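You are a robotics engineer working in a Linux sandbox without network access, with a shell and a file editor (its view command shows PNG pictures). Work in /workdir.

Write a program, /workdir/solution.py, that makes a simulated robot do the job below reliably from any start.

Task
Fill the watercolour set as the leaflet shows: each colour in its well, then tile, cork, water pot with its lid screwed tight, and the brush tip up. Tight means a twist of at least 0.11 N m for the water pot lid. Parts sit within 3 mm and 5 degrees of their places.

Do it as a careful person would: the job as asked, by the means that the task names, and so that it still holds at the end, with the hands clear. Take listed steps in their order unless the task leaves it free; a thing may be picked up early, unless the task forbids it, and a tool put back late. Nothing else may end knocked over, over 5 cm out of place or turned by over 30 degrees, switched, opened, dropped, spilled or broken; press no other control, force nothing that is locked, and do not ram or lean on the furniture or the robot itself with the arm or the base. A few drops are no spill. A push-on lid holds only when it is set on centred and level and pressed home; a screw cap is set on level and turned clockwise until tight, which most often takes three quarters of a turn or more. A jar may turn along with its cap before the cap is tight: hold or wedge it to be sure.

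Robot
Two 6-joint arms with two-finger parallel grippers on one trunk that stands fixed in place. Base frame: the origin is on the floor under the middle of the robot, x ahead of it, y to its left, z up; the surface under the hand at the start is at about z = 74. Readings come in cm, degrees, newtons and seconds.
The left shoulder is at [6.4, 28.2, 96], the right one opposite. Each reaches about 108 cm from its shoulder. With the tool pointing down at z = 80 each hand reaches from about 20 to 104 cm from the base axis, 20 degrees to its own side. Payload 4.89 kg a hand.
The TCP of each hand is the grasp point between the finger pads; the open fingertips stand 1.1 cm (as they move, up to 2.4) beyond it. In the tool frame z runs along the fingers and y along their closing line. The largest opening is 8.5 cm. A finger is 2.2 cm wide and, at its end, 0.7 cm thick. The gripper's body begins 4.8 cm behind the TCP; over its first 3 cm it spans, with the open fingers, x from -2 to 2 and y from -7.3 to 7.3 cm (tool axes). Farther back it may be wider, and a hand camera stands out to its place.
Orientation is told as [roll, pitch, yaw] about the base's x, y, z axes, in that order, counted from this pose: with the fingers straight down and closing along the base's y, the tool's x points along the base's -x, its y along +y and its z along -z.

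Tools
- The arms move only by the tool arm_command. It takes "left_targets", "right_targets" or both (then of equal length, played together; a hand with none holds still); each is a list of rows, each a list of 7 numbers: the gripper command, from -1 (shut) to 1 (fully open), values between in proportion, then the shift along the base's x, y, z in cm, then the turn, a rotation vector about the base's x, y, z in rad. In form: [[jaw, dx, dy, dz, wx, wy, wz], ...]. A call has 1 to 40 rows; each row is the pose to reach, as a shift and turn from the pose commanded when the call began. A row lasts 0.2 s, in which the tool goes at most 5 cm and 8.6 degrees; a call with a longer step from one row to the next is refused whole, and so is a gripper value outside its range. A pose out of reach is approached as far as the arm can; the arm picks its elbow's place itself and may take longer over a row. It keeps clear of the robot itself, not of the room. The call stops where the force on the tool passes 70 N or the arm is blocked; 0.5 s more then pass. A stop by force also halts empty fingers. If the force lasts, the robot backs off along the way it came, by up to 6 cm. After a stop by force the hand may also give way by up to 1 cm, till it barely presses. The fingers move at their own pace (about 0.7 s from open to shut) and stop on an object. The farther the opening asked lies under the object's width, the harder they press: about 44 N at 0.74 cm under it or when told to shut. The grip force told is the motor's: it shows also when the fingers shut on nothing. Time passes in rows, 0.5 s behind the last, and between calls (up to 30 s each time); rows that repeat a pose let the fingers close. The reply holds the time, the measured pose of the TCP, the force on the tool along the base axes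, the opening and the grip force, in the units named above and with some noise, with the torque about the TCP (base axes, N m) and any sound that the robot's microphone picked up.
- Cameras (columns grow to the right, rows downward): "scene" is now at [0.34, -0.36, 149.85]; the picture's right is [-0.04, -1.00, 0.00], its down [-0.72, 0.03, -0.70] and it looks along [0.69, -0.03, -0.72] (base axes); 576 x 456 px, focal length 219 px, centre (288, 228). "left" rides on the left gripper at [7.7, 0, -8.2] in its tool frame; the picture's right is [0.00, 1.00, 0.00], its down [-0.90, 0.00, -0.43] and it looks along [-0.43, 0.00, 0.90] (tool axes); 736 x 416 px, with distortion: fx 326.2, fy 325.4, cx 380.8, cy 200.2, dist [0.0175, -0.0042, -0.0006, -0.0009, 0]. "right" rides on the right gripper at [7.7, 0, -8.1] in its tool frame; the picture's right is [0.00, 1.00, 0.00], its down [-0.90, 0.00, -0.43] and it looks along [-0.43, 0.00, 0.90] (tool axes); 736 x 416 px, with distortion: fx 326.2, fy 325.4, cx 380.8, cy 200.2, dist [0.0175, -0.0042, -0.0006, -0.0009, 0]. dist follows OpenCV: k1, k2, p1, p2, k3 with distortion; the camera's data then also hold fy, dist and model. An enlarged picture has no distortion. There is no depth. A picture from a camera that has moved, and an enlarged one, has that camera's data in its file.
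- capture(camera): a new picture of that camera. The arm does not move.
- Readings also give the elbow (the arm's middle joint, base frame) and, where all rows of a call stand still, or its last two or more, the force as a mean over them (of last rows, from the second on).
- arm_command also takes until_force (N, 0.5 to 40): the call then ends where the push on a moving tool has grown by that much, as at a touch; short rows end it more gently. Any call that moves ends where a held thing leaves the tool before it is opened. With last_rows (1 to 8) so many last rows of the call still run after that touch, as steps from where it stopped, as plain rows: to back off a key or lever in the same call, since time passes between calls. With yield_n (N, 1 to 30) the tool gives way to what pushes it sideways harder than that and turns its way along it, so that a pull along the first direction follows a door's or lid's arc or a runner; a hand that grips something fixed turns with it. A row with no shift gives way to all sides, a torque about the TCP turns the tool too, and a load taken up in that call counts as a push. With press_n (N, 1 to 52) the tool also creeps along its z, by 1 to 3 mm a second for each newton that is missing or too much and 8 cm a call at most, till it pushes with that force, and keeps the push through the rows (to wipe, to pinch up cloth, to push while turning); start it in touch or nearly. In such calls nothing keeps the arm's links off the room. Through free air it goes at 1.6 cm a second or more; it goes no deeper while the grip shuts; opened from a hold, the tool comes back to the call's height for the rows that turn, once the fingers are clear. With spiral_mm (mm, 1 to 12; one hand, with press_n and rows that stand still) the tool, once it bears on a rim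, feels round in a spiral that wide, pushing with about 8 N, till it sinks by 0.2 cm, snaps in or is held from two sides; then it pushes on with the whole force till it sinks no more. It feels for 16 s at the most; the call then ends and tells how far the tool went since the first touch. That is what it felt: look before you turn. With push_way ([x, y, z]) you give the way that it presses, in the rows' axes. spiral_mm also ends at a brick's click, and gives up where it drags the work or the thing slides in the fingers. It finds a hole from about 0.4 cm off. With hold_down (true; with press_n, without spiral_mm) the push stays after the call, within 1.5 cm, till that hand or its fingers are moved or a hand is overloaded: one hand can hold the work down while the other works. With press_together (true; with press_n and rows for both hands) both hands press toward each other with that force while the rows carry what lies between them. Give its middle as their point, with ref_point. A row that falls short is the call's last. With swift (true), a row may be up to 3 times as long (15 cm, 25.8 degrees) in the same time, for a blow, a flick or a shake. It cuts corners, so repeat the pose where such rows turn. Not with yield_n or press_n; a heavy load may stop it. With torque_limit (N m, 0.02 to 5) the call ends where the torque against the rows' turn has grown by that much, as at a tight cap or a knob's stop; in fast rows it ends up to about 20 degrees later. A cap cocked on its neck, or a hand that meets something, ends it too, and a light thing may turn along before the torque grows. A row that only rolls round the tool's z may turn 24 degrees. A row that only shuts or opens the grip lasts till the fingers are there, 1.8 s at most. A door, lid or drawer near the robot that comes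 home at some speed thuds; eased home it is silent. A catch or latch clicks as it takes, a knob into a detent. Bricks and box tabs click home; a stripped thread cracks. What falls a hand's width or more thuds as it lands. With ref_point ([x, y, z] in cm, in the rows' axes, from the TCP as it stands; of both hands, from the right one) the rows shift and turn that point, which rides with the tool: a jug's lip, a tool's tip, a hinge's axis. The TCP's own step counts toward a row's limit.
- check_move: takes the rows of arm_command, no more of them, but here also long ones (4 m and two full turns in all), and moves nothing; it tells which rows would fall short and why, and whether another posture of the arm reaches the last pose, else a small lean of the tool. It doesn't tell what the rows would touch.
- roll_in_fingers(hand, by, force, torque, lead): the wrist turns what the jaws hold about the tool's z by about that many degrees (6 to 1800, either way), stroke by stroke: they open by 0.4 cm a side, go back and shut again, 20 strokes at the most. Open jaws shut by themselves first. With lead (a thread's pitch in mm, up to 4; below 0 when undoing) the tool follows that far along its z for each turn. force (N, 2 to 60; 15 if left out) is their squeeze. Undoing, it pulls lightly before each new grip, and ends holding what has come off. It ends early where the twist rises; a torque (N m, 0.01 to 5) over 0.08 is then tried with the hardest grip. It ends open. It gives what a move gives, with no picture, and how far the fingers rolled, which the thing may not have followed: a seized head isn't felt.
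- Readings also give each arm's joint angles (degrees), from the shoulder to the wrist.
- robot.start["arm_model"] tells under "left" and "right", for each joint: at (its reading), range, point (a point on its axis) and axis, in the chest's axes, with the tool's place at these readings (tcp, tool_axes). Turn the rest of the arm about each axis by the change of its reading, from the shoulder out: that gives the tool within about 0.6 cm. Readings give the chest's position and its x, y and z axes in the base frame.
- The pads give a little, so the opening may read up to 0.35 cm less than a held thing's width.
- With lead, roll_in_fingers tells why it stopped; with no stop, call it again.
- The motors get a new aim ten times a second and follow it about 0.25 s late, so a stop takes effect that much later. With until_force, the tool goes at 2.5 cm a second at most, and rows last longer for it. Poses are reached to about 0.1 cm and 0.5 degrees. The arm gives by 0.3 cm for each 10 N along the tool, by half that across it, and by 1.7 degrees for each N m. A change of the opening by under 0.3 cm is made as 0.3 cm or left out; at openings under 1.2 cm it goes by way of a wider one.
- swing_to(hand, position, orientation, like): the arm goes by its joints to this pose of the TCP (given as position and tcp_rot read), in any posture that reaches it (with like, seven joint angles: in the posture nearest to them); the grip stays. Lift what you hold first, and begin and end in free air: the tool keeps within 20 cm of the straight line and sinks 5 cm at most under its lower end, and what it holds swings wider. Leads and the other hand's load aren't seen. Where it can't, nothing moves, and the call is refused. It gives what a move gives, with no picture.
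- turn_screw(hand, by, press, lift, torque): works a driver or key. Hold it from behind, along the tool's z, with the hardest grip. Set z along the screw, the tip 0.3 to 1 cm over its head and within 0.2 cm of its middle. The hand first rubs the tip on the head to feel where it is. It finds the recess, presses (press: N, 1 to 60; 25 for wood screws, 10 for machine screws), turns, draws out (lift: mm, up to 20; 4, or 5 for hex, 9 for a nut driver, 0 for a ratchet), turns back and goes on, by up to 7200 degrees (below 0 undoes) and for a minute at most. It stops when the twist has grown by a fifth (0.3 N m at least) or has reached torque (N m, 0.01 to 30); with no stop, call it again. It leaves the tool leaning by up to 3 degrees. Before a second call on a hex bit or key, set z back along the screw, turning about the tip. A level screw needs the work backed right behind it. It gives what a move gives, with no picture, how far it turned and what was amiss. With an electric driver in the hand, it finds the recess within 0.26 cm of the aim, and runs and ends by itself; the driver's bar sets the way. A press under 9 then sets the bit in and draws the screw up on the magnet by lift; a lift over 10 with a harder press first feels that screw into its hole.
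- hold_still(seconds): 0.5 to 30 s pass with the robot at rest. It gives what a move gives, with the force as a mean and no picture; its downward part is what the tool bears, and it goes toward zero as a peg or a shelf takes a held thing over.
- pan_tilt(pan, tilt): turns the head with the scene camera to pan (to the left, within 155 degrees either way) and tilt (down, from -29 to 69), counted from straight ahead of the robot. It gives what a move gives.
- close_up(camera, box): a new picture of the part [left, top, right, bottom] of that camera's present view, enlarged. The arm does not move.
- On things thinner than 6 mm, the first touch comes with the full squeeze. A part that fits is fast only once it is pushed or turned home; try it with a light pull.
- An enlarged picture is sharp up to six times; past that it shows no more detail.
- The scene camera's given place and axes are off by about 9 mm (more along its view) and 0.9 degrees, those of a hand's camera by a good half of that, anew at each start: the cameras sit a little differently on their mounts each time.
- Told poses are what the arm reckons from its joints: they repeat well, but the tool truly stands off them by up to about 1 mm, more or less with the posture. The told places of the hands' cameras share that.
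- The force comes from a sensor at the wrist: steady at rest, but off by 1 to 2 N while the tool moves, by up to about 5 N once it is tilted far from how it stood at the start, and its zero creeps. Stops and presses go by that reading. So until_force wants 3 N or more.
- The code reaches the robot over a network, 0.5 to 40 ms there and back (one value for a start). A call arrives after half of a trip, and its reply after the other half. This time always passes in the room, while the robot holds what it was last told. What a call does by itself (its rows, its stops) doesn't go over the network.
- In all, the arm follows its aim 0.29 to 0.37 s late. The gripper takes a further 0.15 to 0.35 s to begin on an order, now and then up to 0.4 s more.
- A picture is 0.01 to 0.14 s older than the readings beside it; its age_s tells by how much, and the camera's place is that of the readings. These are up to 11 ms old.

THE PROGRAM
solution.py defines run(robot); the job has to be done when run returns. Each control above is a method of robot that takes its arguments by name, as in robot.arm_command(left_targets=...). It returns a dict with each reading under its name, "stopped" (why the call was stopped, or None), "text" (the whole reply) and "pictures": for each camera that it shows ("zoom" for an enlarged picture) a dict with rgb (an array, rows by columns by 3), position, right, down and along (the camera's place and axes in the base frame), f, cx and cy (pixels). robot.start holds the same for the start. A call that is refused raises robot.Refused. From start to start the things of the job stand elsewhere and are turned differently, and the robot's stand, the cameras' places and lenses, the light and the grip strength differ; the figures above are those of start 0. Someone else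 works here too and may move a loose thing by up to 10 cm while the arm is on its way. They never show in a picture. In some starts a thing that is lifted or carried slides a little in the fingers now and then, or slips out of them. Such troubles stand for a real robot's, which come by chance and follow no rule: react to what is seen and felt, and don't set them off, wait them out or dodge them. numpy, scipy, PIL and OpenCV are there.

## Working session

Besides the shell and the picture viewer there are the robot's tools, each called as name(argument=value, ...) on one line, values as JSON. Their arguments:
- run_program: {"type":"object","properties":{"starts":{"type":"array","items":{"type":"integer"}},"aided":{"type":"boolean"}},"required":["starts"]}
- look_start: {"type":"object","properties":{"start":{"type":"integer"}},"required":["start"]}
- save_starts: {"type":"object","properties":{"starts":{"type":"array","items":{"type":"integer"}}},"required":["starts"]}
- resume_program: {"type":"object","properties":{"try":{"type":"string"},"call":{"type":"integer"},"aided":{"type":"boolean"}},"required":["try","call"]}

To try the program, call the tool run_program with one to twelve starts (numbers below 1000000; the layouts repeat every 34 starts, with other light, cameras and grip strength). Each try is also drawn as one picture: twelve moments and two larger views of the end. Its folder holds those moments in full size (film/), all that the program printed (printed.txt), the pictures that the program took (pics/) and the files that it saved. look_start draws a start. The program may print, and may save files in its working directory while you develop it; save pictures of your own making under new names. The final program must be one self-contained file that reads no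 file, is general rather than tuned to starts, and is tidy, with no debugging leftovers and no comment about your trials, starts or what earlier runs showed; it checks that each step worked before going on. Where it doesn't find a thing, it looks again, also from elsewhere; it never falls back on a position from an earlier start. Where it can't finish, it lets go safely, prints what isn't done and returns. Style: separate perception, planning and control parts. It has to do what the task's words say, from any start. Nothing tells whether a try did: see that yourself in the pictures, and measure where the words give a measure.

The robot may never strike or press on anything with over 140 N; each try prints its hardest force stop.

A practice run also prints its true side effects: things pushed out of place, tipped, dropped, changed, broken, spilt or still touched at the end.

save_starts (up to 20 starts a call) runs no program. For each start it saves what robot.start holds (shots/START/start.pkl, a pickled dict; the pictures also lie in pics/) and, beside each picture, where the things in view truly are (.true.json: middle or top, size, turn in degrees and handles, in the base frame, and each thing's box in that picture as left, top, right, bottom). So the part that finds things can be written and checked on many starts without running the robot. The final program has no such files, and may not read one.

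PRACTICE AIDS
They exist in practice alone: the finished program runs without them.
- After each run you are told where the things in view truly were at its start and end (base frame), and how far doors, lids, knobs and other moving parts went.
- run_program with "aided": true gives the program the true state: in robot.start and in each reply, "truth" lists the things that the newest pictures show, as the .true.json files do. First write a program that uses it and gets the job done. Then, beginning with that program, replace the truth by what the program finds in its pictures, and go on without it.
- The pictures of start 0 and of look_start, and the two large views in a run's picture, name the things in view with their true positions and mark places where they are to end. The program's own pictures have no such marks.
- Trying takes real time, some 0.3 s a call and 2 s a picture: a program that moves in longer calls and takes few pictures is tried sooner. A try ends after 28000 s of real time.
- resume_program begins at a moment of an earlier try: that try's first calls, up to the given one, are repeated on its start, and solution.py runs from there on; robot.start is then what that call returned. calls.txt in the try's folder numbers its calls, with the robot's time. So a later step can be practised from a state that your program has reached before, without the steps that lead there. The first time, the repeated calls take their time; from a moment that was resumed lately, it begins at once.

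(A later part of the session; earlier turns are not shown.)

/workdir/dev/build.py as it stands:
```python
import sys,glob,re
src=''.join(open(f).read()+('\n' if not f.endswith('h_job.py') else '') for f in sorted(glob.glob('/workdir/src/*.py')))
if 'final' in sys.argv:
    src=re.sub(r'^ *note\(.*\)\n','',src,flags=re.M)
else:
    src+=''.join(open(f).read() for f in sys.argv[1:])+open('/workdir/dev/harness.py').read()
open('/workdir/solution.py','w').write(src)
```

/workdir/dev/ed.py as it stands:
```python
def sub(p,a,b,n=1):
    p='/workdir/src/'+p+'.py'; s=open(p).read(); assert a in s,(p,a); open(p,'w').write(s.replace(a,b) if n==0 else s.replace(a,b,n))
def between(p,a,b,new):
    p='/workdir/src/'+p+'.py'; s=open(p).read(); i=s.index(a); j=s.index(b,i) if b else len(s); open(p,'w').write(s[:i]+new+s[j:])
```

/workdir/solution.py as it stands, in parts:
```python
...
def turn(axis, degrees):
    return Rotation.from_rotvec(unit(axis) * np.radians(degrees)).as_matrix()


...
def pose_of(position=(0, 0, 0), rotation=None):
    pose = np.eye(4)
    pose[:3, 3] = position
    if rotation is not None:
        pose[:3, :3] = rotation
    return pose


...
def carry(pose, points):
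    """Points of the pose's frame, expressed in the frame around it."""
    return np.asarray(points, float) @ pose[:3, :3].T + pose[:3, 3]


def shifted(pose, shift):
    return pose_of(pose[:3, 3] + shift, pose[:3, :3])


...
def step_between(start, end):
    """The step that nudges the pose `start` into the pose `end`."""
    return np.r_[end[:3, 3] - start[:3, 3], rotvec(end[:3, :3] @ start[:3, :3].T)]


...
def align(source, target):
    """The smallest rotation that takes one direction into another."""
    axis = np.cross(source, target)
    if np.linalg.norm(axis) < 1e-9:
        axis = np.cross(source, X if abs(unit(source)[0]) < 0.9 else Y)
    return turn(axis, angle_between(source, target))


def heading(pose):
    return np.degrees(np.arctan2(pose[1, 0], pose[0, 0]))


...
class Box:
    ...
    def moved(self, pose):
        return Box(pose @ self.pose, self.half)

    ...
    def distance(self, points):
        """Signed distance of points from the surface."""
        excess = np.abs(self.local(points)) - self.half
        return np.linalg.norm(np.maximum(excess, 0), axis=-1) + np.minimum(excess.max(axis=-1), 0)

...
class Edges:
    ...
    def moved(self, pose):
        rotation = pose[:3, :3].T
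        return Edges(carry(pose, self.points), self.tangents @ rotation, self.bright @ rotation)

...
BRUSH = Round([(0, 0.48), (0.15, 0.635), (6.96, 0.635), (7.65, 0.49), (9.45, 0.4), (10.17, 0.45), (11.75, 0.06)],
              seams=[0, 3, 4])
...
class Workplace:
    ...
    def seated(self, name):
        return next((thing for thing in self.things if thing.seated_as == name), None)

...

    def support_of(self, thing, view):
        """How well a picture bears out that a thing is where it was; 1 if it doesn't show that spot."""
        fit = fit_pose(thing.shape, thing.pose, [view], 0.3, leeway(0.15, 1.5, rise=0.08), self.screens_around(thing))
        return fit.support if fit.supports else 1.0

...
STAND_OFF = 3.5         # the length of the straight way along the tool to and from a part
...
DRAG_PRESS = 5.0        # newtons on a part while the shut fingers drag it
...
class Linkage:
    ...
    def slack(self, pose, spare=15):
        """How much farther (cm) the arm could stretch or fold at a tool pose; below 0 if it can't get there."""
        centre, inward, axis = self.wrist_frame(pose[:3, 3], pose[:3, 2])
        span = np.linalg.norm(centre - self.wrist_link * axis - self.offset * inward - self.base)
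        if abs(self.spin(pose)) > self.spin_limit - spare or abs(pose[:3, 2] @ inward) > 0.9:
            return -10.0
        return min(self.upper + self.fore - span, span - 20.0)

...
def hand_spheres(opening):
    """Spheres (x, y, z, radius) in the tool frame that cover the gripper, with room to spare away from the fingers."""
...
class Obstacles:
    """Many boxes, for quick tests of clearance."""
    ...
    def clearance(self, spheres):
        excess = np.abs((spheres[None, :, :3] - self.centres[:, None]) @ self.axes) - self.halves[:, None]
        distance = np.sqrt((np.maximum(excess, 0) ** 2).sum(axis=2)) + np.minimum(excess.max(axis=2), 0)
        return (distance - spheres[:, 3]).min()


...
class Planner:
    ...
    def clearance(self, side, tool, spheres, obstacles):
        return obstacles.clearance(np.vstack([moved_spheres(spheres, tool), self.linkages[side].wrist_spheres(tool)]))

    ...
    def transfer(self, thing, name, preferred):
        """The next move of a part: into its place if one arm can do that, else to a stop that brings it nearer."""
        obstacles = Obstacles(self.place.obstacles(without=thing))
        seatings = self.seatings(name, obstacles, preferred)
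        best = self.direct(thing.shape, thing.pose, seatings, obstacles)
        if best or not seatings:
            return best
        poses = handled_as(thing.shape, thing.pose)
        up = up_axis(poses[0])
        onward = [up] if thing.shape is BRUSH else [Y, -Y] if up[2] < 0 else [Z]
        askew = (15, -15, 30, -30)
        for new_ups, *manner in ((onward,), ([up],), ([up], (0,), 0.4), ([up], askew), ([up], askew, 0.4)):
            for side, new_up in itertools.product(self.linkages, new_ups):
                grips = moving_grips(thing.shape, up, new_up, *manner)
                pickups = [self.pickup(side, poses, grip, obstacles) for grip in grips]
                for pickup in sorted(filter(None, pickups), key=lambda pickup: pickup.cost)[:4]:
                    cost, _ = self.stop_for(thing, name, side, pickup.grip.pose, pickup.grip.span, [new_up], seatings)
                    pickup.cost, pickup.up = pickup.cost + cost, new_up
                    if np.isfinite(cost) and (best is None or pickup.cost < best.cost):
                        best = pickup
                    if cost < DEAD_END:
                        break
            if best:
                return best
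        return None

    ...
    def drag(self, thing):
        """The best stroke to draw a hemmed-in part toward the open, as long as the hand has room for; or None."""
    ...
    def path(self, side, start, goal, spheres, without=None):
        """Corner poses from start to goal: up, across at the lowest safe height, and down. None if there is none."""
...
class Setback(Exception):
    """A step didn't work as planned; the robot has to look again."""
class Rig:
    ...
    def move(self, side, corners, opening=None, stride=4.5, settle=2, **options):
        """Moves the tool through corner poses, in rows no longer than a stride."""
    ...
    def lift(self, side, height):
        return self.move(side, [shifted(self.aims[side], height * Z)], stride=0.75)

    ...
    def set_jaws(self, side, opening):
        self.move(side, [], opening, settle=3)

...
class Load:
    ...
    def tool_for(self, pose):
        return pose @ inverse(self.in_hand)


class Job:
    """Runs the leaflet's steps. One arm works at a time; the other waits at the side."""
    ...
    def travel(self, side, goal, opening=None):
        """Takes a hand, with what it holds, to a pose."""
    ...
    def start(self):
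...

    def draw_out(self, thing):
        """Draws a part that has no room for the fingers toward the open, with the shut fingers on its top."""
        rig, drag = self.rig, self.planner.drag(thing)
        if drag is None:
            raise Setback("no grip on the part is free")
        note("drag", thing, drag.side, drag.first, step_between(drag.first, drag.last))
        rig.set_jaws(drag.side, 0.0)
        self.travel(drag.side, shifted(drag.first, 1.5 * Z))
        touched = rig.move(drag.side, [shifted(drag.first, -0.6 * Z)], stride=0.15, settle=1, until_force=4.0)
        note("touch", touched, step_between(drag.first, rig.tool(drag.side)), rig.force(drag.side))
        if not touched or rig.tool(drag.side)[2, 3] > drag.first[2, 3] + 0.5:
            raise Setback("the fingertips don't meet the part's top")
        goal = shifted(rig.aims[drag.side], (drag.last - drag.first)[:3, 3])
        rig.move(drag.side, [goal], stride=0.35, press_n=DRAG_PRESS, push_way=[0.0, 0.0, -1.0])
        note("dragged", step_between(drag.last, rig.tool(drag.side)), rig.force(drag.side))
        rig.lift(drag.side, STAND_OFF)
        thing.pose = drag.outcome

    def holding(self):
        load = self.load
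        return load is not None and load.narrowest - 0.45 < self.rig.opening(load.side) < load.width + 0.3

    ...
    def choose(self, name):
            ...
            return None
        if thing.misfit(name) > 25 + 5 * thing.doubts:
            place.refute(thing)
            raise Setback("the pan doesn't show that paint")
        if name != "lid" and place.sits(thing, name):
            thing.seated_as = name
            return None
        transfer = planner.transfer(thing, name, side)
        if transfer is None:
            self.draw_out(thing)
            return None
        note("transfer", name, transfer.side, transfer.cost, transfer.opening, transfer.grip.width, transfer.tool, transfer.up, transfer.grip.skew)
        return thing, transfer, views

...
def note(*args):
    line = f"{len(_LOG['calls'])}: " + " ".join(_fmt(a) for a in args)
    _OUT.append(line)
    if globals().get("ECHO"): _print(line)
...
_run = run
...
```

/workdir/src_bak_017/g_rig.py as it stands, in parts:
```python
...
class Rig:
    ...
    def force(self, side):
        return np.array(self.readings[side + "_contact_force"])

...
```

```bash
cd /workdir && cat > /tmp/e4.py <<'E'
import sys; sys.path.insert(0,'/workdir/dev')
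from ed import *
sub('f_plan','''        askew = (15, -15, 30, -30)
''','''        askew = () if thing.shape is BRUSH else (15, -15, 30, -30)
''')
sub('d3_world','''    def support_of(self, thing, view):
''','''    def misses_at(self, thing):
        """How many grips have failed near a thing."""
        return sum(thing.shape.body.moved(thing.pose).distance(tool[:3, 3]) < 4.0 for tool in self.shunned)

    def support_of(self, thing, view):
''')
between('h_job','    def draw_out(self, thing):','    def holding(self):','''    def draw_out(self, thing, drag):
        """Draws a part that leaves the fingers too little room toward the open, with their shut tips on its top."""
        rig, side = self.rig, drag.side
        note("drag", thing, side, drag.first, step_between(drag.first, drag.last))
        self.place.shunned.clear()
        rig.set_jaws(side, 0.0)
        self.travel(side, shifted(drag.first, 1.5 * Z))
        touched = rig.move(side, [shifted(drag.first, -0.6 * Z)], stride=0.15, settle=1, until_force=4.0)
        note("touch", bool(touched), step_between(drag.first, rig.tool(side)), rig.force(side))
        if not touched or rig.tool(side)[2, 3] > drag.first[2, 3] + 0.5:
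            raise Setback("the fingertips don't meet the part's top")
        level, stroke = rig.tool(side)[2, 3], (drag.last - drag.first)[:3, 3]
        count = int(np.ceil(np.linalg.norm(stroke) / 2.0))
        for _ in range(count):
            goal = shifted(rig.aims[side], stroke / count)
            rig.move(side, [goal], stride=0.25, press_n=DRAG_PRESS, push_way=[0.0, 0.0, -1.0])
            note("dragged", step_between(drag.last, rig.tool(side)), rig.force(side))
            if rig.tool(side)[2, 3] < level - 0.4:
                raise Setback("the fingertips slid off the part")
        rig.lift(side, STAND_OFF)
        thing.pose = drag.outcome

''')
sub('h_job','''        if transfer is None:
            self.draw_out(thing)
            return None
''','''        drag = planner.drag(thing) if transfer is None or place.misses_at(thing) > 1 else None
        if drag:
            self.draw_out(thing, drag)
            return None
        if transfer is None:
            raise Setback("no grip on the part is free")
''')
E
python3 /tmp/e4.py && cat > dev/x7.py <<'E'

# stress test: only the brush; let go of it beside the holder's back wall, three times
MAX_CALLS = 520
ATTEMPTS = 30
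def experiment(robot):
    rng = np.random.default_rng(int(abs(robot.start["left_position"][0]) * 100))
    todo = [(rng.uniform(10.3, 10.7), rng.uniform(-7, 1), rng.uniform(-2, 2)) for _ in range(3)]
    plain = Job.insert
    Job.undone = lambda self: [] if self.place and self.place.seated("brush") else ["brush"]
    def insert(self):
        load = self.load
        if not todo:
            return plain(self)
        x, y, a = todo.pop(0)
        H = pose_of(self.place.holder[:3, 3], turn(Z, heading(self.place.board)))
        now = self.rig.tool(load.side) @ load.in_hand
        obstacles = Obstacles(self.place.obstacles(load.thing))
        options = []
        for flip in (0, 180):
            rot = align(now[:3, 2] * (1, 1, 0), H[:3, :3] @ turn(Z, flip + a) @ Y) @ now[:3, :3]
            tool = load.tool_for(pose_of(carry(H, (x, y, 0.0)), rot) @ pose_of(-Z * 5.9))
            for _ in range(40):
                if self.planner.clearance(load.side, tool, hand_spheres(load.width + 0.6), obstacles) < 0.15:
                    tool = shifted(tool, 0.1 * Z)
            link = self.planner.linkages[load.side]
            options.append((rng.random() + 1000 * (link.slack(tool) < 1), tool))
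        tool = min(options, key=lambda o: o[0])[1]
        self.travel(load.side, tool)
        note("PRINT", "DROP", load.name, x, y, (tool @ load.in_hand)[2, 3] - H[2, 3], "wall x", H[0, 3] + 9.5)
        self.rig.set_jaws(load.side, load.width + 0.6)
        self.rig.lift(load.side, 4)
        raise Setback("dropped on purpose")
    Job.insert = insert
    _run(robot)
E
python3 dev/build.py dev/x7.py && python3 -m py_compile solution.py && echo ok
```

```text
ok
```

run_program(starts=[2016,2009,2017])

```text
start 2016: the program ran to its end; ended at 477 s after 238 calls; force stops 0; side effects: none; picture: runs/027_start2016/film.png
truly, at the start (base frame, cm): pan holder middle [79.6, -17.0, 76.0], turned -90.0 degrees; yellow paint pan middle [68.8, -46.7, 75.7], turned 141.0 degrees; orange paint pan middle [84.5, 24.7, 75.3], turned 34.0 degrees; red paint pan middle [81.6, -53.1, 75.7], turned 95.0 degrees; pink paint pan middle [57.6, -12.2, 74.8], turned -111.0 degrees; purple paint pan middle [69.7, -40.1, 75.7], turned -44.0 degrees; blue paint pan middle [66.3, 21.9, 75.3], turned -76.0 degrees; teal paint pan middle [84.1, 1.9, 75.7], turned 135.0 degrees; green paint pan middle [52.0, -33.9, 74.8], turned -29.0 degrees; brown paint pan middle [100.0, 7.6, 75.2], turned 3.0 degrees; beige paint pan middle [99.3, -44.8, 75.5], turned -90.0 degrees; grey paint pan middle [80.6, -37.0, 75.7], turned -91.0 degrees; black paint pan middle [69.9, 9.5, 75.7], turned -36.0 degrees; mixing tile middle [90.9, 18.6, 75.7], turned 84.0 degrees; cork dabbing block middle [90.3, 4.7, 76.0], turned 173.0 degrees; square water pot middle [98.5, -51.2, 76.9], turned -93.0 degrees
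truly, at the end (base frame, cm): pan holder middle [79.6, -17.0, 76.0], turned -90.0 degrees; yellow paint pan middle [68.8, -46.7, 75.7], turned 141.0 degrees; orange paint pan middle [84.5, 24.7, 75.3], turned 34.0 degrees; red paint pan middle [81.6, -53.1, 75.7], turned 95.0 degrees; pink paint pan middle [57.6, -12.2, 74.8], turned -111.0 degrees; purple paint pan middle [69.7, -40.1, 75.7], turned -44.0 degrees; blue paint pan middle [66.3, 21.9, 75.3], turned -76.0 degrees; teal paint pan middle [84.1, 1.9, 75.7], turned 135.0 degrees; green paint pan middle [52.0, -33.9, 74.8], turned -29.0 degrees; brown paint pan middle [100.0, 7.6, 75.2], turned 3.0 degrees; beige paint pan middle [99.3, -44.8, 75.4], turned -90.0 degrees; grey paint pan middle [80.6, -37.0, 75.7], turned -91.0 degrees; black paint pan middle [69.9, 9.5, 75.7], turned -36.0 degrees; mixing tile middle [90.9, 18.6, 75.7], turned 84.0 degrees; cork dabbing block middle [90.3, 4.7, 76.0], turned 173.0 degrees; square water pot middle [98.5, -51.2, 76.9], turned -93.0 degrees
brush: dropped on purpose; looking again
brush: dropped on purpose; looking again
brush: dropped on purpose; looking again
The set is filled.
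real 378 cpu 89

start 2009: the program ran to its end; ended at 376 s after 220 calls; force stops 0; side effects: none; picture: runs/027_start2009/film.png
truly, at the start (base frame, cm): pan holder middle [74.6, -17.0, 76.0], turned -90.0 degrees; yellow paint pan middle [52.6, -51.0, 74.8], turned -52.0 degrees; orange paint pan middle [76.1, 21.4, 75.7], turned 90.0 degrees; red paint pan middle [86.2, -58.3, 75.2], turned 96.0 degrees; pink paint pan middle [54.5, -7.5, 74.8], turned -169.0 degrees; purple paint pan middle [64.9, -52.7, 75.7], turned -36.0 degrees; blue paint pan middle [57.8, 12.1, 74.8], turned 43.0 degrees; teal paint pan middle [81.3, 5.8, 75.7], turned -105.0 degrees; green paint pan middle [61.2, -39.7, 75.2], turned 178.0 degrees; brown paint pan middle [86.7, 22.1, 75.7], turned -142.0 degrees; beige paint pan middle [77.5, -59.6, 74.8], turned 88.0 degrees; grey paint pan middle [84.0, -35.2, 75.7], turned 143.0 degrees; black paint pan middle [68.2, 14.6, 75.7], turned 86.0 degrees; mixing tile middle [94.8, 13.8, 75.5], turned 105.0 degrees; cork dabbing block middle [88.5, 3.0, 76.0], turned 142.0 degrees; square water pot middle [76.9, -50.7, 76.9], turned -79.0 degrees
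truly, at the end (base frame, cm): pan holder middle [74.6, -17.0, 76.0], turned -90.0 degrees; yellow paint pan middle [52.6, -51.0, 74.8], turned -52.0 degrees; orange paint pan middle [76.1, 21.4, 75.7], turned 90.0 degrees; red paint pan middle [86.2, -58.3, 75.2], turned 95.0 degrees; pink paint pan middle [54.5, -7.5, 74.8], turned -169.0 degrees; purple paint pan middle [64.9, -52.7, 75.7], turned -36.0 degrees; blue paint pan middle [57.8, 12.1, 74.8], turned 43.0 degrees; teal paint pan middle [81.3, 5.8, 75.7], turned -105.0 degrees; green paint pan middle [61.2, -39.7, 75.2], turned 178.0 degrees; brown paint pan middle [86.7, 22.1, 75.7], turned -142.0 degrees; beige paint pan middle [77.5, -59.6, 74.8], turned 88.0 degrees; grey paint pan middle [84.0, -35.2, 75.7], turned 143.0 degrees; black paint pan middle [68.2, 14.6, 75.7], turned 86.0 degrees; mixing tile middle [94.9, 13.8, 75.5], turned 105.0 degrees; cork dabbing block middle [88.5, 3.0, 76.0], turned 142.0 degrees; square water pot middle [76.9, -50.7, 76.9], turned -79.0 degrees
brush: dropped on purpose; looking again
brush: dropped on purpose; looking again
brush: the hand didn't arrive (stopped in row 10 (right hand): the held thing left the tool; the commanded pose is now the measured one); looking again
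brush: the part doesn't sit in its place; looking again
The set is filled.
real 328 cpu 67

start 2017: the program ran to its end; ended at 749 s after 521 calls; force stops 0; side effects: pan board is still touched; picture: runs/027_start2017/film.png
truly, at the start (base frame, cm): pan holder middle [59.6, -12.0, 76.0], turned -90.0 degrees; yellow paint pan middle [46.2, -45.4, 75.3], turned -59.0 degrees; orange paint pan middle [80.2, 16.8, 75.3], turned 42.0 degrees; red paint pan middle [54.8, -54.7, 74.8], turned -6.0 degrees; pink paint pan middle [41.7, 0.5, 74.8], turned -109.0 degrees; purple paint pan middle [53.2, -36.3, 75.7], turned 80.0 degrees; blue paint pan middle [54.7, 26.2, 75.7], turned 43.0 degrees; teal paint pan middle [60.6, 8.0, 75.7], turned -94.0 degrees; green paint pan middle [40.1, -24.6, 74.8], turned -165.0 degrees; brown paint pan middle [68.2, 15.4, 75.7], turned 137.0 degrees; beige paint pan middle [77.8, -50.0, 75.7], turned 98.0 degrees; grey paint pan middle [60.6, -32.0, 75.7], turned -91.0 degrees; black paint pan middle [46.3, 22.9, 75.2], turned 3.0 degrees; mixing tile middle [71.3, 29.3, 75.5], turned 96.0 degrees; cork dabbing block middle [68.4, 7.2, 76.0], turned -158.0 degrees; square water pot middle [75.3, -42.9, 76.9], turned 110.0 degrees
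truly, at the end (base frame, cm): pan holder middle [59.6, -12.0, 76.0], turned -90.0 degrees; yellow paint pan middle [46.1, -45.4, 75.3], turned -59.0 degrees; orange paint pan middle [80.2, 16.8, 75.3], turned 42.0 degrees; red paint pan middle [54.8, -54.7, 74.8], turned -6.0 degrees; pink paint pan middle [41.7, 0.5, 74.8], turned -109.0 degrees; purple paint pan middle [53.2, -36.3, 75.7], turned 80.0 degrees; blue paint pan middle [54.7, 26.2, 75.7], turned 43.0 degrees; teal paint pan middle [60.6, 8.0, 75.7], turned -94.0 degrees; green paint pan middle [40.1, -24.6, 74.8], turned -165.0 degrees; brown paint pan middle [68.2, 15.4, 75.7], turned 137.0 degrees; black paint pan middle [46.3, 22.9, 75.2], turned 3.0 degrees; mixing tile middle [71.3, 29.4, 75.5], turned 95.0 degrees; cork dabbing block middle [68.4, 7.2, 76.0], turned -158.0 degrees; square water pot middle [75.3, -42.9, 76.9], turned 110.0 degrees; pocket brush middle [72.2, -13.1, 75.5], turned -1.0 degrees; watercolour board middle [63.1, -12.0, 75.0], turned -90.0 degrees
brush: dropped on purpose; looking again
brush: dropped on purpose; looking again
brush: dropped on purpose; looking again
brush: a finger touched something on the way down; looking again
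brush: a finger touched something on the way down; looking again
brush: a finger touched something on the way down; looking again
brush: a finger touched something on the way down; looking again
brush: a finger touched something on the way down; looking again
brush: a finger touched something on the way down; looking again
brush: a finger touched something on the way down; looking again
brush: a finger touched something on the way down; looking again
brush: a finger touched something on the way down; looking again
brush: a finger touched something on the way down; looking again
brush: a finger touched something on the way down; looking again
brush: a finger touched something on the way down; looking again
brush: a finger touched something on the way down; looking again
brush: a finger touched something on the way down; looking again
brush: a finger touched something on the way down; looking again
        ~~~~~~~~~~~^^^^^^^^^^^^^^^^^^^^^^^^^^^^^^^^^^^^^^^^^^
  File "solution.py", line 1756, in follow
    stopped = self.call("arm_command", **{side + "_targets": rows}, **options)
  File "solution.py", line 1736, in call
    self.readings = getattr(self.robot, control)(**arguments)
                    ~~~~~~~~~~~~~~~~~~~~~~~~~~~~^^^^^^^^^^^^^
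  File "solution.py", line 2502, in call
    if len(_LOG['calls']) > globals().get('MAX_CALLS', 750): raise RuntimeError('dev abort')
                                                             ^^^^^^^^^^^^^^^^^^^^^^^^^^^^^^^
RuntimeError: dev abort

real 665 cpu 175
```

```bash
cd /workdir && for s in 2016 2009; do echo == $s; awk '/DROP brush/{p=1} p' runs/027_start$s/notes.txt | grep -vE "  text|dropped \[|colours|refind|seen|last look|twist|stroke|on purpose|stop <|in hand|holder \[" | cut -c1-160 | head -60; done
```

```text
== 2016
47: PRINT DROP brush 10.69 -5.88 1.62 wall x 89.12
65: inspect brush(90.54,-23.42,75.81 h1 t92) [0.82 0.79] brush(90.52,-23.23,75.60 h-0 t92)
69: inspect brush(90.52,-23.23,75.60 h-0 t92) [0.82 0.73] brush(90.51,-23.30,75.65 h0 t91)
69: drag brush(90.51,-23.30,75.65 h0 t91) right <90.4,-25.2,78.7 h-180 z[0.0, 0.0, -1.0]> [24.0 0.1 0.0mm 0.0 0.0 0.0d]
72: touch True [0.4 -0.4 -2.1mm -0.1 0.1 -0.3d] [-0.50 -0.20 0.80]
73: dragged [-11.8 -0.2 -2.2mm -0.1 -0.0 -0.3d] [-1.60 -0.70 4.30]
74: dragged [1.0 -0.1 -2.1mm -0.1 -0.0 -0.3d] [-1.00 -0.40 5.60]
79: inspect brush(91.71,-23.29,75.65 h0 t91) [0.68 0.77] brush(91.72,-23.29,75.64 h0 t91)
79: transfer brush right 25.03 2.37 1.27 <91.7,-22.0,77.6 h-90 z[0.0, -0.01, -1.0]> [1.00 0.00 0.00] [0.00 0.00 0.00]
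83: gripped 1.27 1.27 16.80 [-0.3 -0.1 0.2mm -0.2 0.2 0.2d]
94: inspect brush(53.06,-49.11,74.57 h-36 t90) [0.88 0.78] brush(53.42,-49.23,74.63 h-46 t91)
94: transfer brush right 13.72 3.07 1.27 <54.0,-48.7,76.8 h-135 z[0.41, 0.41, -0.82]> None [0.00 0.00 0.00]
98: gripped 1.27 1.27 15.50 [-0.0 0.0 -0.5mm 0.3 0.2 0.1d]
100: PRINT DROP brush 10.33 -2.64 0.80 wall x 89.12
112: gone pan(89.31,1.02,76.27 h153 t16)
127: inspect brush(89.82,-19.25,75.76 h-1 t90) [0.98 0.92] brush(89.75,-19.81,75.62 h-0 t91)
127: drag brush(89.75,-19.81,75.62 h-0 t91) right <90.5,-17.9,78.7 h180 z[0.0, 0.0, -1.0]> [8.0 -0.0 0.0mm 0.0 0.0 0.0d]
130: touch True [-0.0 0.3 -2.0mm -0.1 0.0 -0.1d] [-0.30 -0.60 1.80]
131: dragged [0.2 -0.1 -1.9mm -0.0 -0.1 -0.1d] [-0.80 0.10 6.10]
136: inspect brush(90.15,-19.81,75.62 h-0 t91) [0.95 0.91] brush(90.13,-19.81,75.57 h-0 t92)
136: drag brush(90.13,-19.81,75.57 h-0 t92) right <90.4,-17.9,78.7 h180 z[0.0, 0.0, -1.0]> [16.0 -0.0 0.0mm 0.0 0.0 0.0d]
139: touch True [0.2 0.4 -1.7mm 0.0 0.2 0.1d] [-0.80 -0.90 1.60]
140: dragged [0.1 -0.2 -1.5mm 0.1 0.2 0.1d] [-0.80 -0.30 4.00]
145: inspect brush(90.93,-19.82,75.57 h-0 t92) [0.88 0.87] brush(90.88,-19.80,75.64 h-1 t91)
145: drag brush(90.88,-19.80,75.64 h-1 t91) right <90.4,-17.9,78.7 h179 z[0.0, 0.0, -1.0]> [32.0 -0.3 0.0mm 0.0 0.0 0.0d]
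148: touch True [-0.4 -0.3 -2.2mm 0.1 0.1 0.2d] [-0.30 -0.50 1.30]
149: dragged [-15.8 0.1 -2.2mm 0.2 0.1 0.2d] [-1.50 0.60 5.50]
150: dragged [0.4 -0.3 -2.1mm 0.2 0.1 0.2d] [-1.00 -0.10 2.30]
155: inspect brush(92.48,-19.82,75.64 h-1 t91) [0.91 0.94] brush(92.56,-19.84,75.60 h-1 t91)
155: transfer brush right 21.52 3.07 1.27 <92.5,-21.2,77.5 h-91 z[0.0, 0.02, -1.0]> [1.00 0.00 0.00] [0.00 0.00 0.00]
159: gripped 1.27 1.27 17.10 [0.1 0.6 -0.1mm -0.1 -0.0 -0.1d]
169: inspect brush(57.11,2.97,74.64 h32 t90) [0.88 0.79] brush(57.00,3.00,74.62 h-45 t91)
169: transfer brush right 12.45 3.07 1.27 <57.5,3.5,76.8 h-135 z[0.41, 0.41, -0.82]> None [0.00 0.00 0.00]
173: gripped 1.27 1.27 14.90 [-0.2 -0.1 -0.5mm 0.1 0.2 -0.3d]
175: PRINT DROP brush 10.41 -4.19 0.76 wall x 89.12
196: inspect brush(89.99,-21.27,75.96 h-1 t93) [0.93 0.86] brush(90.17,-21.34,75.58 h-2 t91)
200: inspect brush(90.17,-21.34,75.58 h-2 t91) [0.93 0.89] brush(90.15,-21.37,75.59 h-2 t91)
200: drag brush(90.15,-21.37,75.59 h-2 t91) right <90.5,-19.5,78.7 h178 z[0.0, 0.0, -1.0]> [16.0 -0.6 0.0mm 0.0 0.0 0.0d]
203: touch True [0.2 -0.0 -1.7mm -0.0 -0.1 -0.4d] [-0.70 -0.30 1.10]
204: dragged [0.4 -0.3 -1.7mm -0.0 -0.1 -0.3d] [-1.30 -0.40 4.20]
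209: inspect brush(90.94,-21.40,75.59 h-2 t91) [0.92 0.85] brush(90.96,-21.39,75.62 h-3 t91)
209: drag brush(90.96,-21.39,75.62 h-3 t91) right <90.1,-19.5,78.7 h178 z[0.17, -0.01, -0.98]> [32.0 -1.3 0.0mm 0.0 0.0 0.0d]
212: touch True [0.1 -0.4 -2.4mm 0.0 0.2 -0.1d] [-0.50 0.00 2.50]
213: dragged [-15.8 0.4 -1.5mm 0.0 0.1 -0.1d] [-1.20 -0.90 4.90]
214: dragged [0.7 -0.4 0.0mm 0.0 0.1 -0.1d] [-0.70 -1.00 4.80]
219: inspect brush(92.56,-21.46,75.62 h-3 t91) [0.89 0.84] brush(92.59,-21.47,75.64 h-2 t91)
219: transfer brush right 14.34 3.07 1.27 <92.6,-20.7,77.8 h-92 z[0.02, 0.57, -0.82]> None [0.00 0.00 0.00]
223: gripped 1.27 1.27 15.30 [0.3 0.1 0.2mm 0.2 0.1 0.1d]
227: down [-0.80 -0.40 -0.60] [0.3 -0.2 0.5mm 0.0 -0.2 -0.1d]
230: seated brush 0.87 0.87 [-0.1 0.9 -0.0mm -0.0 0.0 0.0d] [-0.5 1.6 -0.1mm 0.4 0.2 0.0d]
238: PRINT The set is filled.
== 2009
54: PRINT DROP brush 10.61 -4.61 1.55 wall x 84.13
75: inspect brush(85.47,-21.72,75.76 h-2 t93) [0.90 0.86] brush(85.51,-21.71,75.61 h-1 t91)
75: drag brush(85.51,-21.71,75.61 h-1 t91) right <85.6,-23.6,78.7 h179 z[0.0, 0.0, -1.0]> [20.0 -0.3 0.0mm 0.0 0.0 0.0d]
78: touch True [0.6 0.4 -1.2mm 0.0 0.1 -0.0d] [-0.30 0.10 0.60]
79: dragged [-9.4 0.4 -1.2mm 0.1 -0.0 -0.0d] [-0.50 0.80 6.30]
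80: dragged [0.4 0.2 -1.3mm 0.1 -0.0 -0.0d] [0.40 1.30 5.20]
85: inspect brush(86.51,-21.73,75.61 h-1 t91) [0.84 0.78] brush(86.60,-21.72,75.61 h-1 t90)
85: transfer brush right 17.53 1.97 1.27 <86.6,-22.5,77.8 h89 z[-0.01, -0.57, -0.82]> None [0.00 0.00 0.00]
90: gripped 1.28 1.27 24.60 [-0.1 -0.5 0.4mm -0.0 -0.1 0.0d]
92: PRINT DROP brush 10.59 -2.67 0.63 wall x 84.13
116: inspect brush(85.19,-19.46,75.97 h-1 t90) [0.82 0.78] brush(85.09,-19.61,75.44 h-1 t89)
120: inspect brush(85.09,-19.61,75.44 h-1 t89) [0.81 0.79] brush(85.04,-19.60,75.57 h-1 t91)
120: drag brush(85.04,-19.60,75.57 h-1 t91) right <85.5,-21.5,78.7 h179 z[0.0, 0.0, -1.0]> [12.0 -0.3 0.0mm 0.0 0.0 0.0d]
123: touch True [0.4 0.1 -1.1mm 0.2 0.3 0.2d] [-0.10 0.20 0.30]
124: dragged [0.6 -0.1 -1.0mm 0.2 0.2 0.2d] [-0.40 0.50 5.00]
129: inspect brush(85.64,-19.62,75.57 h-1 t91) [0.78 0.82] brush(85.63,-19.62,75.55 h-1 t90)
129: drag brush(85.63,-19.62,75.55 h-1 t90) right <85.5,-21.5,78.6 h179 z[0.0, 0.0, -1.0]> [24.0 -0.5 0.0mm 0.0 0.0 0.0d]
132: touch True [-0.3 0.2 -0.5mm -0.0 -0.2 0.2d] [0.00 0.10 0.60]
133: dragged [-11.7 0.4 -0.4mm -0.0 -0.2 0.2d] [-1.10 -0.30 5.30]
134: dragged [0.7 0.1 -0.5mm -0.0 -0.2 0.2d] [-0.10 0.70 5.20]
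139: inspect brush(86.83,-19.65,75.55 h-1 t90) [0.85 0.77] brush(86.88,-19.63,75.49 h-1 t90)
139: transfer brush right 15.40 2.37 1.27 <86.9,-20.4,77.7 h89 z[-0.01, -0.56, -0.83]> None [0.00 0.00 0.00]
143: gripped 1.28 1.27 26.10 [0.6 -0.5 -0.3mm 0.2 -0.2 -0.1d]
145: PRINT brush: the hand didn't arrive (stopped in row 10 (right hand): the held thing left the tool; the commanded pose is now the measured one); looking aga
162: inspect brush(88.05,-19.12,75.76 h15 t90) [0.82 0.77] brush(88.28,-19.11,75.60 h14 t90)
162: transfer brush right 13.35 3.07 1.27 <88.5,-19.9,77.8 h104 z[0.14, -0.55, -0.82]> None [0.00 0.00 0.00]
166: gripped 1.33 1.27 22.90 [0.2 -0.2 -0.5mm -0.3 -0.1 -0.1d]
172: down [-0.50 0.10 1.00] [0.4 -0.4 18.1mm -0.0 0.2 0.0d]
173: spiral {} [-2.30 0.60 7.60] [0.4 0.1 17.2mm 0.1 0.3 0.0d]
174: spiral {'spiral_mm': 3.0} [-3.30 -1.10 4.80] [0.7 1.4 8.5mm 0.0 0.5 -0.6d]
178: down [-0.90 0.00 1.20] [0.0 0.1 8.7mm 0.2 -0.3 -0.1d]
179: spiral {} [-1.60 2.20 6.10] [-0.4 0.3 6.7mm 0.4 -0.3 -0.1d]
182: seated brush 0.39 0.42 [0.5 -0.4 -0.0mm 0.1 0.0 0.0d] [1.8 -0.2 1.3mm 0.3 -0.8 -0.0d]
182: PRINT brush: the part doesn't sit in its place; looking again
194: gone brush(69.18,-29.25,81.24 h-45 t0)
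198: inspect brush(66.49,-26.65,77.93 h45 t90) [0.74 0.91] brush(66.64,-26.66,77.74 h45 t90)
198: transfer brush right 12.75 3.07 1.27 <67.2,-27.2,79.9 h135 z[0.39, -0.39, -0.83]> None [0.00 0.00 0.00]
202: gripped 1.28 1.27 22.30 [-0.0 -0.2 -0.2mm -0.1 0.1 0.1d]
206: down [-0.60 0.30 0.70] [-0.0 -0.3 0.1mm 0.1 0.1 -0.2d]
209: seated brush 0.84 0.92 [-0.1 0.4 -0.1mm 0.1 -0.1 -0.0d] [-0.7 1.0 -1.4mm 0.1 -0.1 0.0d]
220: PRINT The set is filled.
```

```bash
cd /workdir && awk '/DROP brush/{n++} n>=3' runs/027_start2017/notes.txt | grep -vE "dropped \[|colours|refind|seen \[\]|twist|stroke|on purpose" | cut -c1-200 | head -42; grep -E "drag|DROP|touch " runs/027_start2017/notes.txt | cut -c1-160
```

```text
160: PRINT DROP brush 10.38 -0.93 0.69 wall x 69.14
178: seen [[brown pan(68.19,15.37,75.63 h-134 t2) 0.91 0.17]]
182: seen [[brush brush(70.20,-12.91,76.00 h0 t90) 0.61 0.00]]
187: inspect brush(70.20,-12.91,76.00 h0 t90) [0.61 0.75] brush(70.15,-13.11,75.32 h-0 t90)
191: inspect brush(70.15,-13.11,75.32 h-0 t90) [0.67 0.73] brush(70.15,-13.12,75.35 h-0 t89)
191: drag brush(70.15,-13.12,75.35 h-0 t89) right <70.4,-15.0,78.4 h180 z[0.0, 0.0, -1.0]> [16.0 -0.0 0.0mm 0.0 0.0 0.0d]
194:   text arm_command stopped in row 12 (right hand): the force on the tool changed by as much as was asked; the commanded pose now lies on the row's line, as far along as the tool got
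194: touch True [0.4 0.2 1.9mm -0.1 0.1 -0.2d] [-0.20 0.20 0.70]
195: dragged [0.5 -0.1 1.5mm -0.1 0.0 -0.2d] [0.00 -1.10 6.00]
200: inspect brush(70.95,-13.12,75.35 h-0 t89) [0.80 0.83] brush(70.84,-13.09,75.55 h-0 t90)
200: drag brush(70.84,-13.09,75.55 h-0 t90) right <70.5,-15.0,78.6 h180 z[0.0, 0.0, -1.0]> [28.0 -0.2 0.0mm 0.0 0.0 0.0d]
203:   text arm_command stopped in row 14 (right hand): the force on the tool changed by as much as was asked; the commanded pose now lies on the row's line, as far along as the tool got
203: touch True [0.0 -0.1 -0.3mm -0.2 0.1 0.3d] [-0.40 0.40 0.80]
204: dragged [-13.5 0.0 -0.4mm -0.2 0.0 0.3d] [-0.30 -1.40 4.30]
205: dragged [0.1 -0.1 -0.3mm -0.2 0.0 0.3d] [-0.50 -0.30 4.70]
210: inspect brush(72.24,-13.10,75.55 h-0 t90) [0.82 0.79] brush(72.27,-13.08,75.52 h-0 t90)
210: transfer brush right 14.12 3.07 1.27 <72.3,-13.9,77.7 h90 z[-0.0, -0.56, -0.83]> None [0.00 0.00 0.00]
212: last look [0.82 0.77 0.89] 0.89 [-0.0 -0.2 0.3mm 0.0 0.0 0.1d]
213:   text arm_command stopped in row 10 (right hand): the force on the tool changed by as much as was asked; the commanded pose now lies on the row's line, as far along as the tool got
213: PRINT brush: a finger touched something on the way down; looking again
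232: inspect brush(72.25,-13.10,75.55 h90 t90) [0.84 0.79] brush(72.25,-13.08,75.58 h-0 t90)
232: transfer brush right 18.10 3.07 1.27 <72.2,-13.9,77.8 h90 z[-0.0, -0.56, -0.83]> None [0.00 0.00 0.00]
234: last look [0.83 0.78 0.88] 0.89 [-0.3 0.0 0.1mm -0.1 0.0 -0.0d]
235:   text arm_command stopped in row 10 (right hand): the force on the tool changed by as much as was asked; the commanded pose now lies on the row's line, as far along as the tool got
235: PRINT brush: a finger touched something on the way down; looking again
254: inspect brush(72.23,-13.08,75.58 h90 t90) [0.82 0.79] brush(72.24,-13.09,75.58 h-0 t90)
254: transfer brush right 22.08 3.07 1.27 <72.2,-13.9,77.8 h90 z[-0.0, -0.56, -0.83]> None [0.00 0.00 0.00]
256: last look [0.82 0.79 0.89] 0.90 [-0.1 0.0 0.1mm -0.1 0.0 -0.0d]
257:   text arm_command stopped in row 10 (right hand): the force on the tool changed by as much as was asked; the commanded pose now lies on the row's line, as far along as the tool got
257: PRINT brush: a finger touched something on the way down; looking again
276: inspect brush(72.23,-13.09,75.57 h90 t90) [0.84 0.79] brush(72.25,-13.08,75.56 h-0 t90)
276: transfer brush right 26.10 3.07 1.27 <72.2,-13.9,77.8 h90 z[-0.0, -0.56, -0.83]> None [0.00 0.00 0.00]
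278: last look [0.84 0.80 0.88] 0.86 [0.2 -0.2 0.2mm -0.0 0.0 0.1d]
279:   text arm_command stopped in row 10 (right hand): the force on the tool changed by as much as was asked; the commanded pose now lies on the row's line, as far along as the tool got
279: PRINT brush: a finger touched something on the way down; looking again
298: inspect brush(72.26,-13.10,75.57 h90 t90) [0.81 0.81] brush(72.25,-13.09,75.61 h-0 t90)
298: transfer brush right 30.08 3.07 1.27 <72.2,-13.9,77.8 h90 z[-0.0, -0.56, -0.83]> None [0.00 0.00 0.00]
300: last look [0.80 0.80 0.85] 0.88 [0.1 0.1 -0.3mm 0.1 0.0 0.1d]
301:   text arm_command stopped in row 10 (right hand): the force on the tool changed by as much as was asked; the commanded pose now lies on the row's line, as far along as the tool got
301: PRINT brush: a finger touched something on the way down; looking again
320: inspect brush(72.24,-13.08,75.59 h90 t90) [0.76 0.79] brush(72.24,-13.16,75.58 h-0 t91)
320: transfer brush right 33.80 3.07 1.27 <72.2,-13.9,77.8 h90 z[-0.0, -0.57, -0.82]> None [0.00 0.00 0.00]
53: PRINT DROP brush 10.64 -2.09 1.61 wall x 69.14
79: drag brush(70.16,-14.44,75.59 h3 t90) right <70.6,-16.3,78.6 h-177 z[0.0, 0.0, -1.0]> [16.0 0.9 0.0mm 0.0 0.0 0.0d]
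82: touch True [0.4 -0.2 -0.7mm -0.1 -0.0 0.0d] [-0.20 0.50 0.30]
83: dragged [0.6 -0.1 -0.7mm -0.1 -0.1 0.0d] [0.30 0.60 4.20]
88: drag brush(70.96,-14.42,75.58 h3 t90) right <70.6,-16.3,78.6 h-177 z[0.0, 0.0, -1.0]> [32.0 1.7 0.0mm 0.0 0.0 0.0d]
91: touch True [-0.0 0.0 -0.8mm -0.0 0.2 -0.1d] [-0.50 0.70 0.50]
92: dragged [-16.1 -0.9 -0.7mm -0.0 0.1 -0.1d] [-1.10 0.00 4.30]
93: dragged [0.0 -0.2 -0.9mm -0.0 0.1 -0.1d] [-0.60 0.50 4.40]
105: PRINT DROP brush 10.54 -0.41 0.62 wall x 69.14
134: drag brush(70.16,-12.60,75.65 h1 t91) right <70.4,-10.7,78.7 h-179 z[0.0, 0.0, -1.0]> [16.0 0.2 0.0mm 0.0 0.0 0.0d]
137: touch True [0.2 0.2 -1.7mm -0.0 0.2 -0.0d] [-0.50 -0.40 1.00]
138: dragged [0.6 0.0 -1.8mm -0.0 0.2 -0.0d] [-0.60 -0.90 4.00]
143: drag brush(70.97,-12.49,75.63 h0 t90) right <70.5,-10.6,78.7 h-180 z[0.0, 0.0, -1.0]> [32.0 0.2 0.0mm 0.0 0.0 0.0d]
146: touch True [0.3 0.1 -1.2mm -0.2 -0.1 -0.1d] [-0.40 0.40 0.70]
147: dragged [-15.3 -0.0 -1.4mm -0.2 -0.1 -0.1d] [-0.10 -0.50 4.40]
148: dragged [0.8 0.2 -1.2mm -0.3 -0.1 -0.1d] [-0.30 -1.30 4.30]
160: PRINT DROP brush 10.38 -0.93 0.69 wall x 69.14
191: drag brush(70.15,-13.12,75.35 h-0 t89) right <70.4,-15.0,78.4 h180 z[0.0, 0.0, -1.0]> [16.0 -0.0 0.0mm 0.0 0.0 0.0d]
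194: touch True [0.4 0.2 1.9mm -0.1 0.1 -0.2d] [-0.20 0.20 0.70]
195: dragged [0.5 -0.1 1.5mm -0.1 0.0 -0.2d] [0.00 -1.10 6.00]
200: drag brush(70.84,-13.09,75.55 h-0 t90) right <70.5,-15.0,78.6 h180 z[0.0, 0.0, -1.0]> [28.0 -0.2 0.0mm 0.0 0.0 0.0d]
203: touch True [0.0 -0.1 -0.3mm -0.2 0.1 0.3d] [-0.40 0.40 0.80]
204: dragged [-13.5 0.0 -0.4mm -0.2 0.0 0.3d] [-0.30 -1.40 4.30]
205: dragged [0.1 -0.1 -0.3mm -0.2 0.0 0.3d] [-0.50 -0.30 4.70]
```

```bash
cd /workdir; awk -F: '$1>=162 && $1<=210' runs/027_start2009/notes.txt | grep -vE "dropped \[|seen|colours" | cut -c1-230; grep -n "def fit_in_hand" -A32 src/d1_fit.py src/d2_detect.py | cut -d- -f3-; sed -n '/^def leeway/,/^def find_slab/p' src/d1_fit.py | head -120
```

```text
162: inspect brush(88.05,-19.12,75.76 h15 t90) [0.82 0.77] brush(88.28,-19.11,75.60 h14 t90)
162: transfer brush right 13.35 3.07 1.27 <88.5,-19.9,77.8 h104 z[0.14, -0.55, -0.82]> None [0.00 0.00 0.00]
164: last look [0.85 0.71 0.90] 0.89 [0.2 0.3 -0.7mm 0.3 0.1 0.0d]
166: gripped 1.33 1.27 22.90 [0.2 -0.2 -0.5mm -0.3 -0.1 -0.1d]
169: in hand [0.71] [5.6 -0.2 5.4mm -0.2 22.1 -0.2d]
169: holder [0.89] [0.0 0.1 0.4mm 0.2 -0.1 -0.0d]
171: in hand [0.64] [-0.3 -0.4 0.0mm 0.3 0.1 0.2d]
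171: holder [0.95] [0.0 -0.0 -0.2mm 0.2 -0.0 0.0d]
172:   text arm_command stopped in row 12 (right hand): the force on the tool changed by as much as was asked; the commanded pose now lies on the row's line, as far along as the tool got
172: down [-0.50 0.10 1.00] [0.4 -0.4 18.1mm -0.0 0.2 0.0d]
173: spiral {} [-2.30 0.60 7.60] [0.4 0.1 17.2mm 0.1 0.3 0.0d]
174:   text arm_command the right tool went since the first touch: [0.05, 0.11, -0.89]
174: spiral {'spiral_mm': 3.0} [-3.30 -1.10 4.80] [0.7 1.4 8.5mm 0.0 0.5 -0.6d]
177: in hand [0.53] [-0.2 -0.3 -0.1mm 0.2 -0.1 0.1d]
177: holder [0.93] [0.3 -0.7 -0.0mm 0.2 -0.0 0.1d]
178:   text arm_command stopped in row 20 (right hand): the force on the tool changed by as much as was asked; the commanded pose now lies on the row's line, as far along as the tool got
178: down [-0.90 0.00 1.20] [0.0 0.1 8.7mm 0.2 -0.3 -0.1d]
179: spiral {} [-1.60 2.20 6.10] [-0.4 0.3 6.7mm 0.4 -0.3 -0.1d]
182: holder [0.92] [0.0 0.3 0.0mm 0.2 -0.0 -0.0d]
182: seated brush 0.39 0.42 [0.5 -0.4 -0.0mm 0.1 0.0 0.0d] [1.8 -0.2 1.3mm 0.3 -0.8 -0.0d]
182: PRINT brush: the part doesn't sit in its place; looking again
194: gone brush(69.18,-29.25,81.24 h-45 t0)
198: inspect brush(66.49,-26.65,77.93 h45 t90) [0.74 0.91] brush(66.64,-26.66,77.74 h45 t90)
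198: transfer brush right 12.75 3.07 1.27 <67.2,-27.2,79.9 h135 z[0.39, -0.39, -0.83]> None [0.00 0.00 0.00]
200: last look [0.73 0.88 0.71] 0.77 [0.1 -0.3 0.2mm 0.0 0.0 -0.0d]
202: gripped 1.28 1.27 22.30 [-0.0 -0.2 -0.2mm -0.1 0.1 0.1d]
205: in hand [0.77] [-1.5 0.1 -0.2mm -0.1 -0.4 -0.1d]
205: holder [0.90] [0.3 0.2 0.3mm 0.2 -0.1 -0.0d]
206:   text arm_command stopped in row 26 (right hand): the force on the tool changed by as much as was asked; the commanded pose now lies on the row's line, as far along as the tool got
206: down [-0.60 0.30 0.70] [-0.0 -0.3 0.1mm 0.1 0.1 -0.2d]
209: holder [0.86] [-0.3 -0.0 0.1mm 0.2 -0.1 -0.0d]
209: seated brush 0.84 0.92 [-0.1 0.4 -0.1mm 0.1 -0.1 -0.0d] [-0.7 1.0 -1.4mm 0.1 -0.1 0.0d]
src/d1_fit.py:159:def fit_in_hand(shape, tool, in_hand, pads, view, screens):
    """The pose of a held part. It is taken to sit as before, unless it has plainly slid or pitched between the pads."""
    pivot = tool @ pose_of(pads)

    def fitted(x, z, pitch, reach, spreads):
        guess = pivot @ pose_of((x, 0, z), turn(Y, pitch)) @ inverse(pivot) @ tool @ in_hand
        change = np.kron(np.eye(2), tool[:3, :3].T)
        change[:3, 3:] = tool[:3, :3].T @ np.cross(np.eye(3), (pivot - guess)[:3, 3]).T
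        change /= np.r_[spreads[0], 0.06, spreads[1], np.radians([0.5, spreads[2], 0.5])][:, None]
        return fit_pose(shape, guess, [view], reach, change.T @ change, screens)

    steady = fitted(0, 0, 0, 0.13, (0.1, 0.03, 0.4))
    if steady.support > 0.85:
        return steady
    slides = [(0, 0)] + [turn(Z, angle + 120 * length)[:2, 0] * length
                         for length in (0.25, 0.5) for angle in range(0, 360, 60)]
    others = [(0.0, fitted(x, z, 0, 0.2, (0.25, 0.25, 4.0))) for x, z in slides]
    if max(steady.support, *(fit.support for _, fit in others)) < 0.62:
        others += [(0.1, fitted(x, z, pitch, 0.35, (0.4, 0.4, 8.0)))
                   for x, z, pitch in itertools.product((0, -0.7, 0.7), (0, 0.7), (0, -12, 12, -25, 25))]
    outline = view.edges_of(shape, steady.pose, screens).points

    def merit(option):
        penalty, fit = option
        motion = nearest_likeness(shape, fit.pose, steady.pose) @ inverse(steady.pose)
        pixels = np.abs(view.project(carry(motion, outline)) - view.project(outline)).max(initial=0)
        return fit.support - penalty - (0.12 if pixels > 4 else 0.25)

    best = max(others, key=merit)
    return best[1] if merit(best) > steady.support else steady


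def follow_slab(slab, pose, view, screens):
def leeway(shift, tilt, spin=None, rise=None):
    """Information matrix of a prior belief in a pose, from its spreads (cm, degrees)."""
    spreads = np.r_[shift, shift, rise or shift, np.radians([tilt, tilt, spin or tilt])]
    return np.diag(spreads ** -2.0)


def fit_pose(shape, guess, views, reach=0.5, prior=leeway(2.0, 30.0), screens=()):
    """Refines a pose that is within about `reach` cm, so that the shape's edges lie on those in the views."""
    pose, information = guess, prior
    for stage in (1.0, 0.7, 0.45, 0.25, 0.12, 0.0):
        matches = []
        for view in views:
            edges = view.edges_of(shape, pose, screens)
            if len(edges.points) >= 8:
                pixels = max(2.0, stage * reach * view.scale(edges.points.mean(axis=0)))
                matches.append((Matches(view, edges, pixels), pixels))
        if not matches:
            return Fit(guess)
        back = inverse(pose)
        for tolerance in (0.7, 0.4, 0.3):
            information, pull = prior.copy(), prior @ step_between(pose, guess)
            for match, pixels in matches:
                errors, jacobian = match.linearised(carry(pose @ back, match.points), pose[:3, 3])
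                weights = match.weights / (1 + (errors / (tolerance * pixels)) ** 2) ** 2 / (0.5 * pixels) ** 2
                information += jacobian.T @ (jacobian * weights[:, None])
                pull += jacobian.T @ (weights * errors)
            pose = nudged(pose, np.linalg.solve(information, pull))
    found = [edge_support(view, shape, pose, screens) for view in views]
    return Fit(pose, [share for share, count in found if count >= 8], information)


def fit_in_hand(shape, tool, in_hand, pads, view, screens):
    """The pose of a held part. It is taken to sit as before, unless it has plainly slid or pitched between the pads."""
    pivot = tool @ pose_of(pads)

    def fitted(x, z, pitch, reach, spreads):
        guess = pivot @ pose_of((x, 0, z), turn(Y, pitch)) @ inverse(pivot) @ tool @ in_hand
        change = np.kron(np.eye(2), tool[:3, :3].T)
        change[:3, 3:] = tool[:3, :3].T @ np.cross(np.eye(3), (pivot - guess)[:3, 3]).T
        change /= np.r_[spreads[0], 0.06, spreads[1], np.radians([0.5, spreads[2], 0.5])][:, None]
        return fit_pose(shape, guess, [view], reach, change.T @ change, screens)

    steady = fitted(0, 0, 0, 0.13, (0.1, 0.03, 0.4))
    if steady.support > 0.85:
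        return steady
    slides = [(0, 0)] + [turn(Z, angle + 120 * length)[:2, 0] * length
                         for length in (0.25, 0.5) for angle in range(0, 360, 60)]
    others = [(0.0, fitted(x, z, 0, 0.2, (0.25, 0.25, 4.0))) for x, z in slides]
    if max(steady.support, *(fit.support for _, fit in others)) < 0.62:
        others += [(0.1, fitted(x, z, pitch, 0.35, (0.4, 0.4, 8.0)))
                   for x, z, pitch in itertools.product((0, -0.7, 0.7), (0, 0.7), (0, -12, 12, -25, 25))]
    outline = view.edges_of(shape, steady.pose, screens).points

    def merit(option):
        penalty, fit = option
        motion = nearest_likeness(shape, fit.pose, steady.pose) @ inverse(steady.pose)
        pixels = np.abs(view.project(carry(motion, outline)) - view.project(outline)).max(initial=0)
        return fit.support - penalty - (0.12 if pixels > 4 else 0.25)

    best = max(others, key=merit)
    return best[1] if merit(best) > steady.support else steady


def follow_slab(slab, pose, view, screens):
    """The pose of a slab that stands where it stood, or has been pushed by some millimetres."""
    prior = leeway(0.3, 0.15, spin=1.0, rise=0.05)
    best = fit_pose(slab, pose, [view], 0.3, prior, screens)
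    if best.support < 0.75:
        pushes = [turn(Z, angle + 75 * length) @ X * length for length in (0.35, 0.75) for angle in range(0, 360, 60)]
        pushed = max((fit_pose(slab, shifted(pose, push), [view], 0.3, prior, screens) for push in pushes),
                     key=lambda fit: fit.support)
        if pushed.support > best.support + 0.05:
            best = fit_pose(slab, pushed.pose, [view], 0.2, prior, screens)
    return best


def edge_support(view, shape, pose, screens=()):
    """The share of a shape's edge points that lie on an edge of the picture, and their number."""
    edges = view.edges_of(shape, pose, screens)
    if len(edges.points) == 0:
        return 0.0, 0
    tolerance = max(1.0, 0.04 * view.scale(edges.points.mean(axis=0)))
    match = Matches(view, edges, 1.5 * tolerance)
    return float(np.mean(match.weights * (np.abs(match.offsets) < tolerance))), len(edges.points)
```

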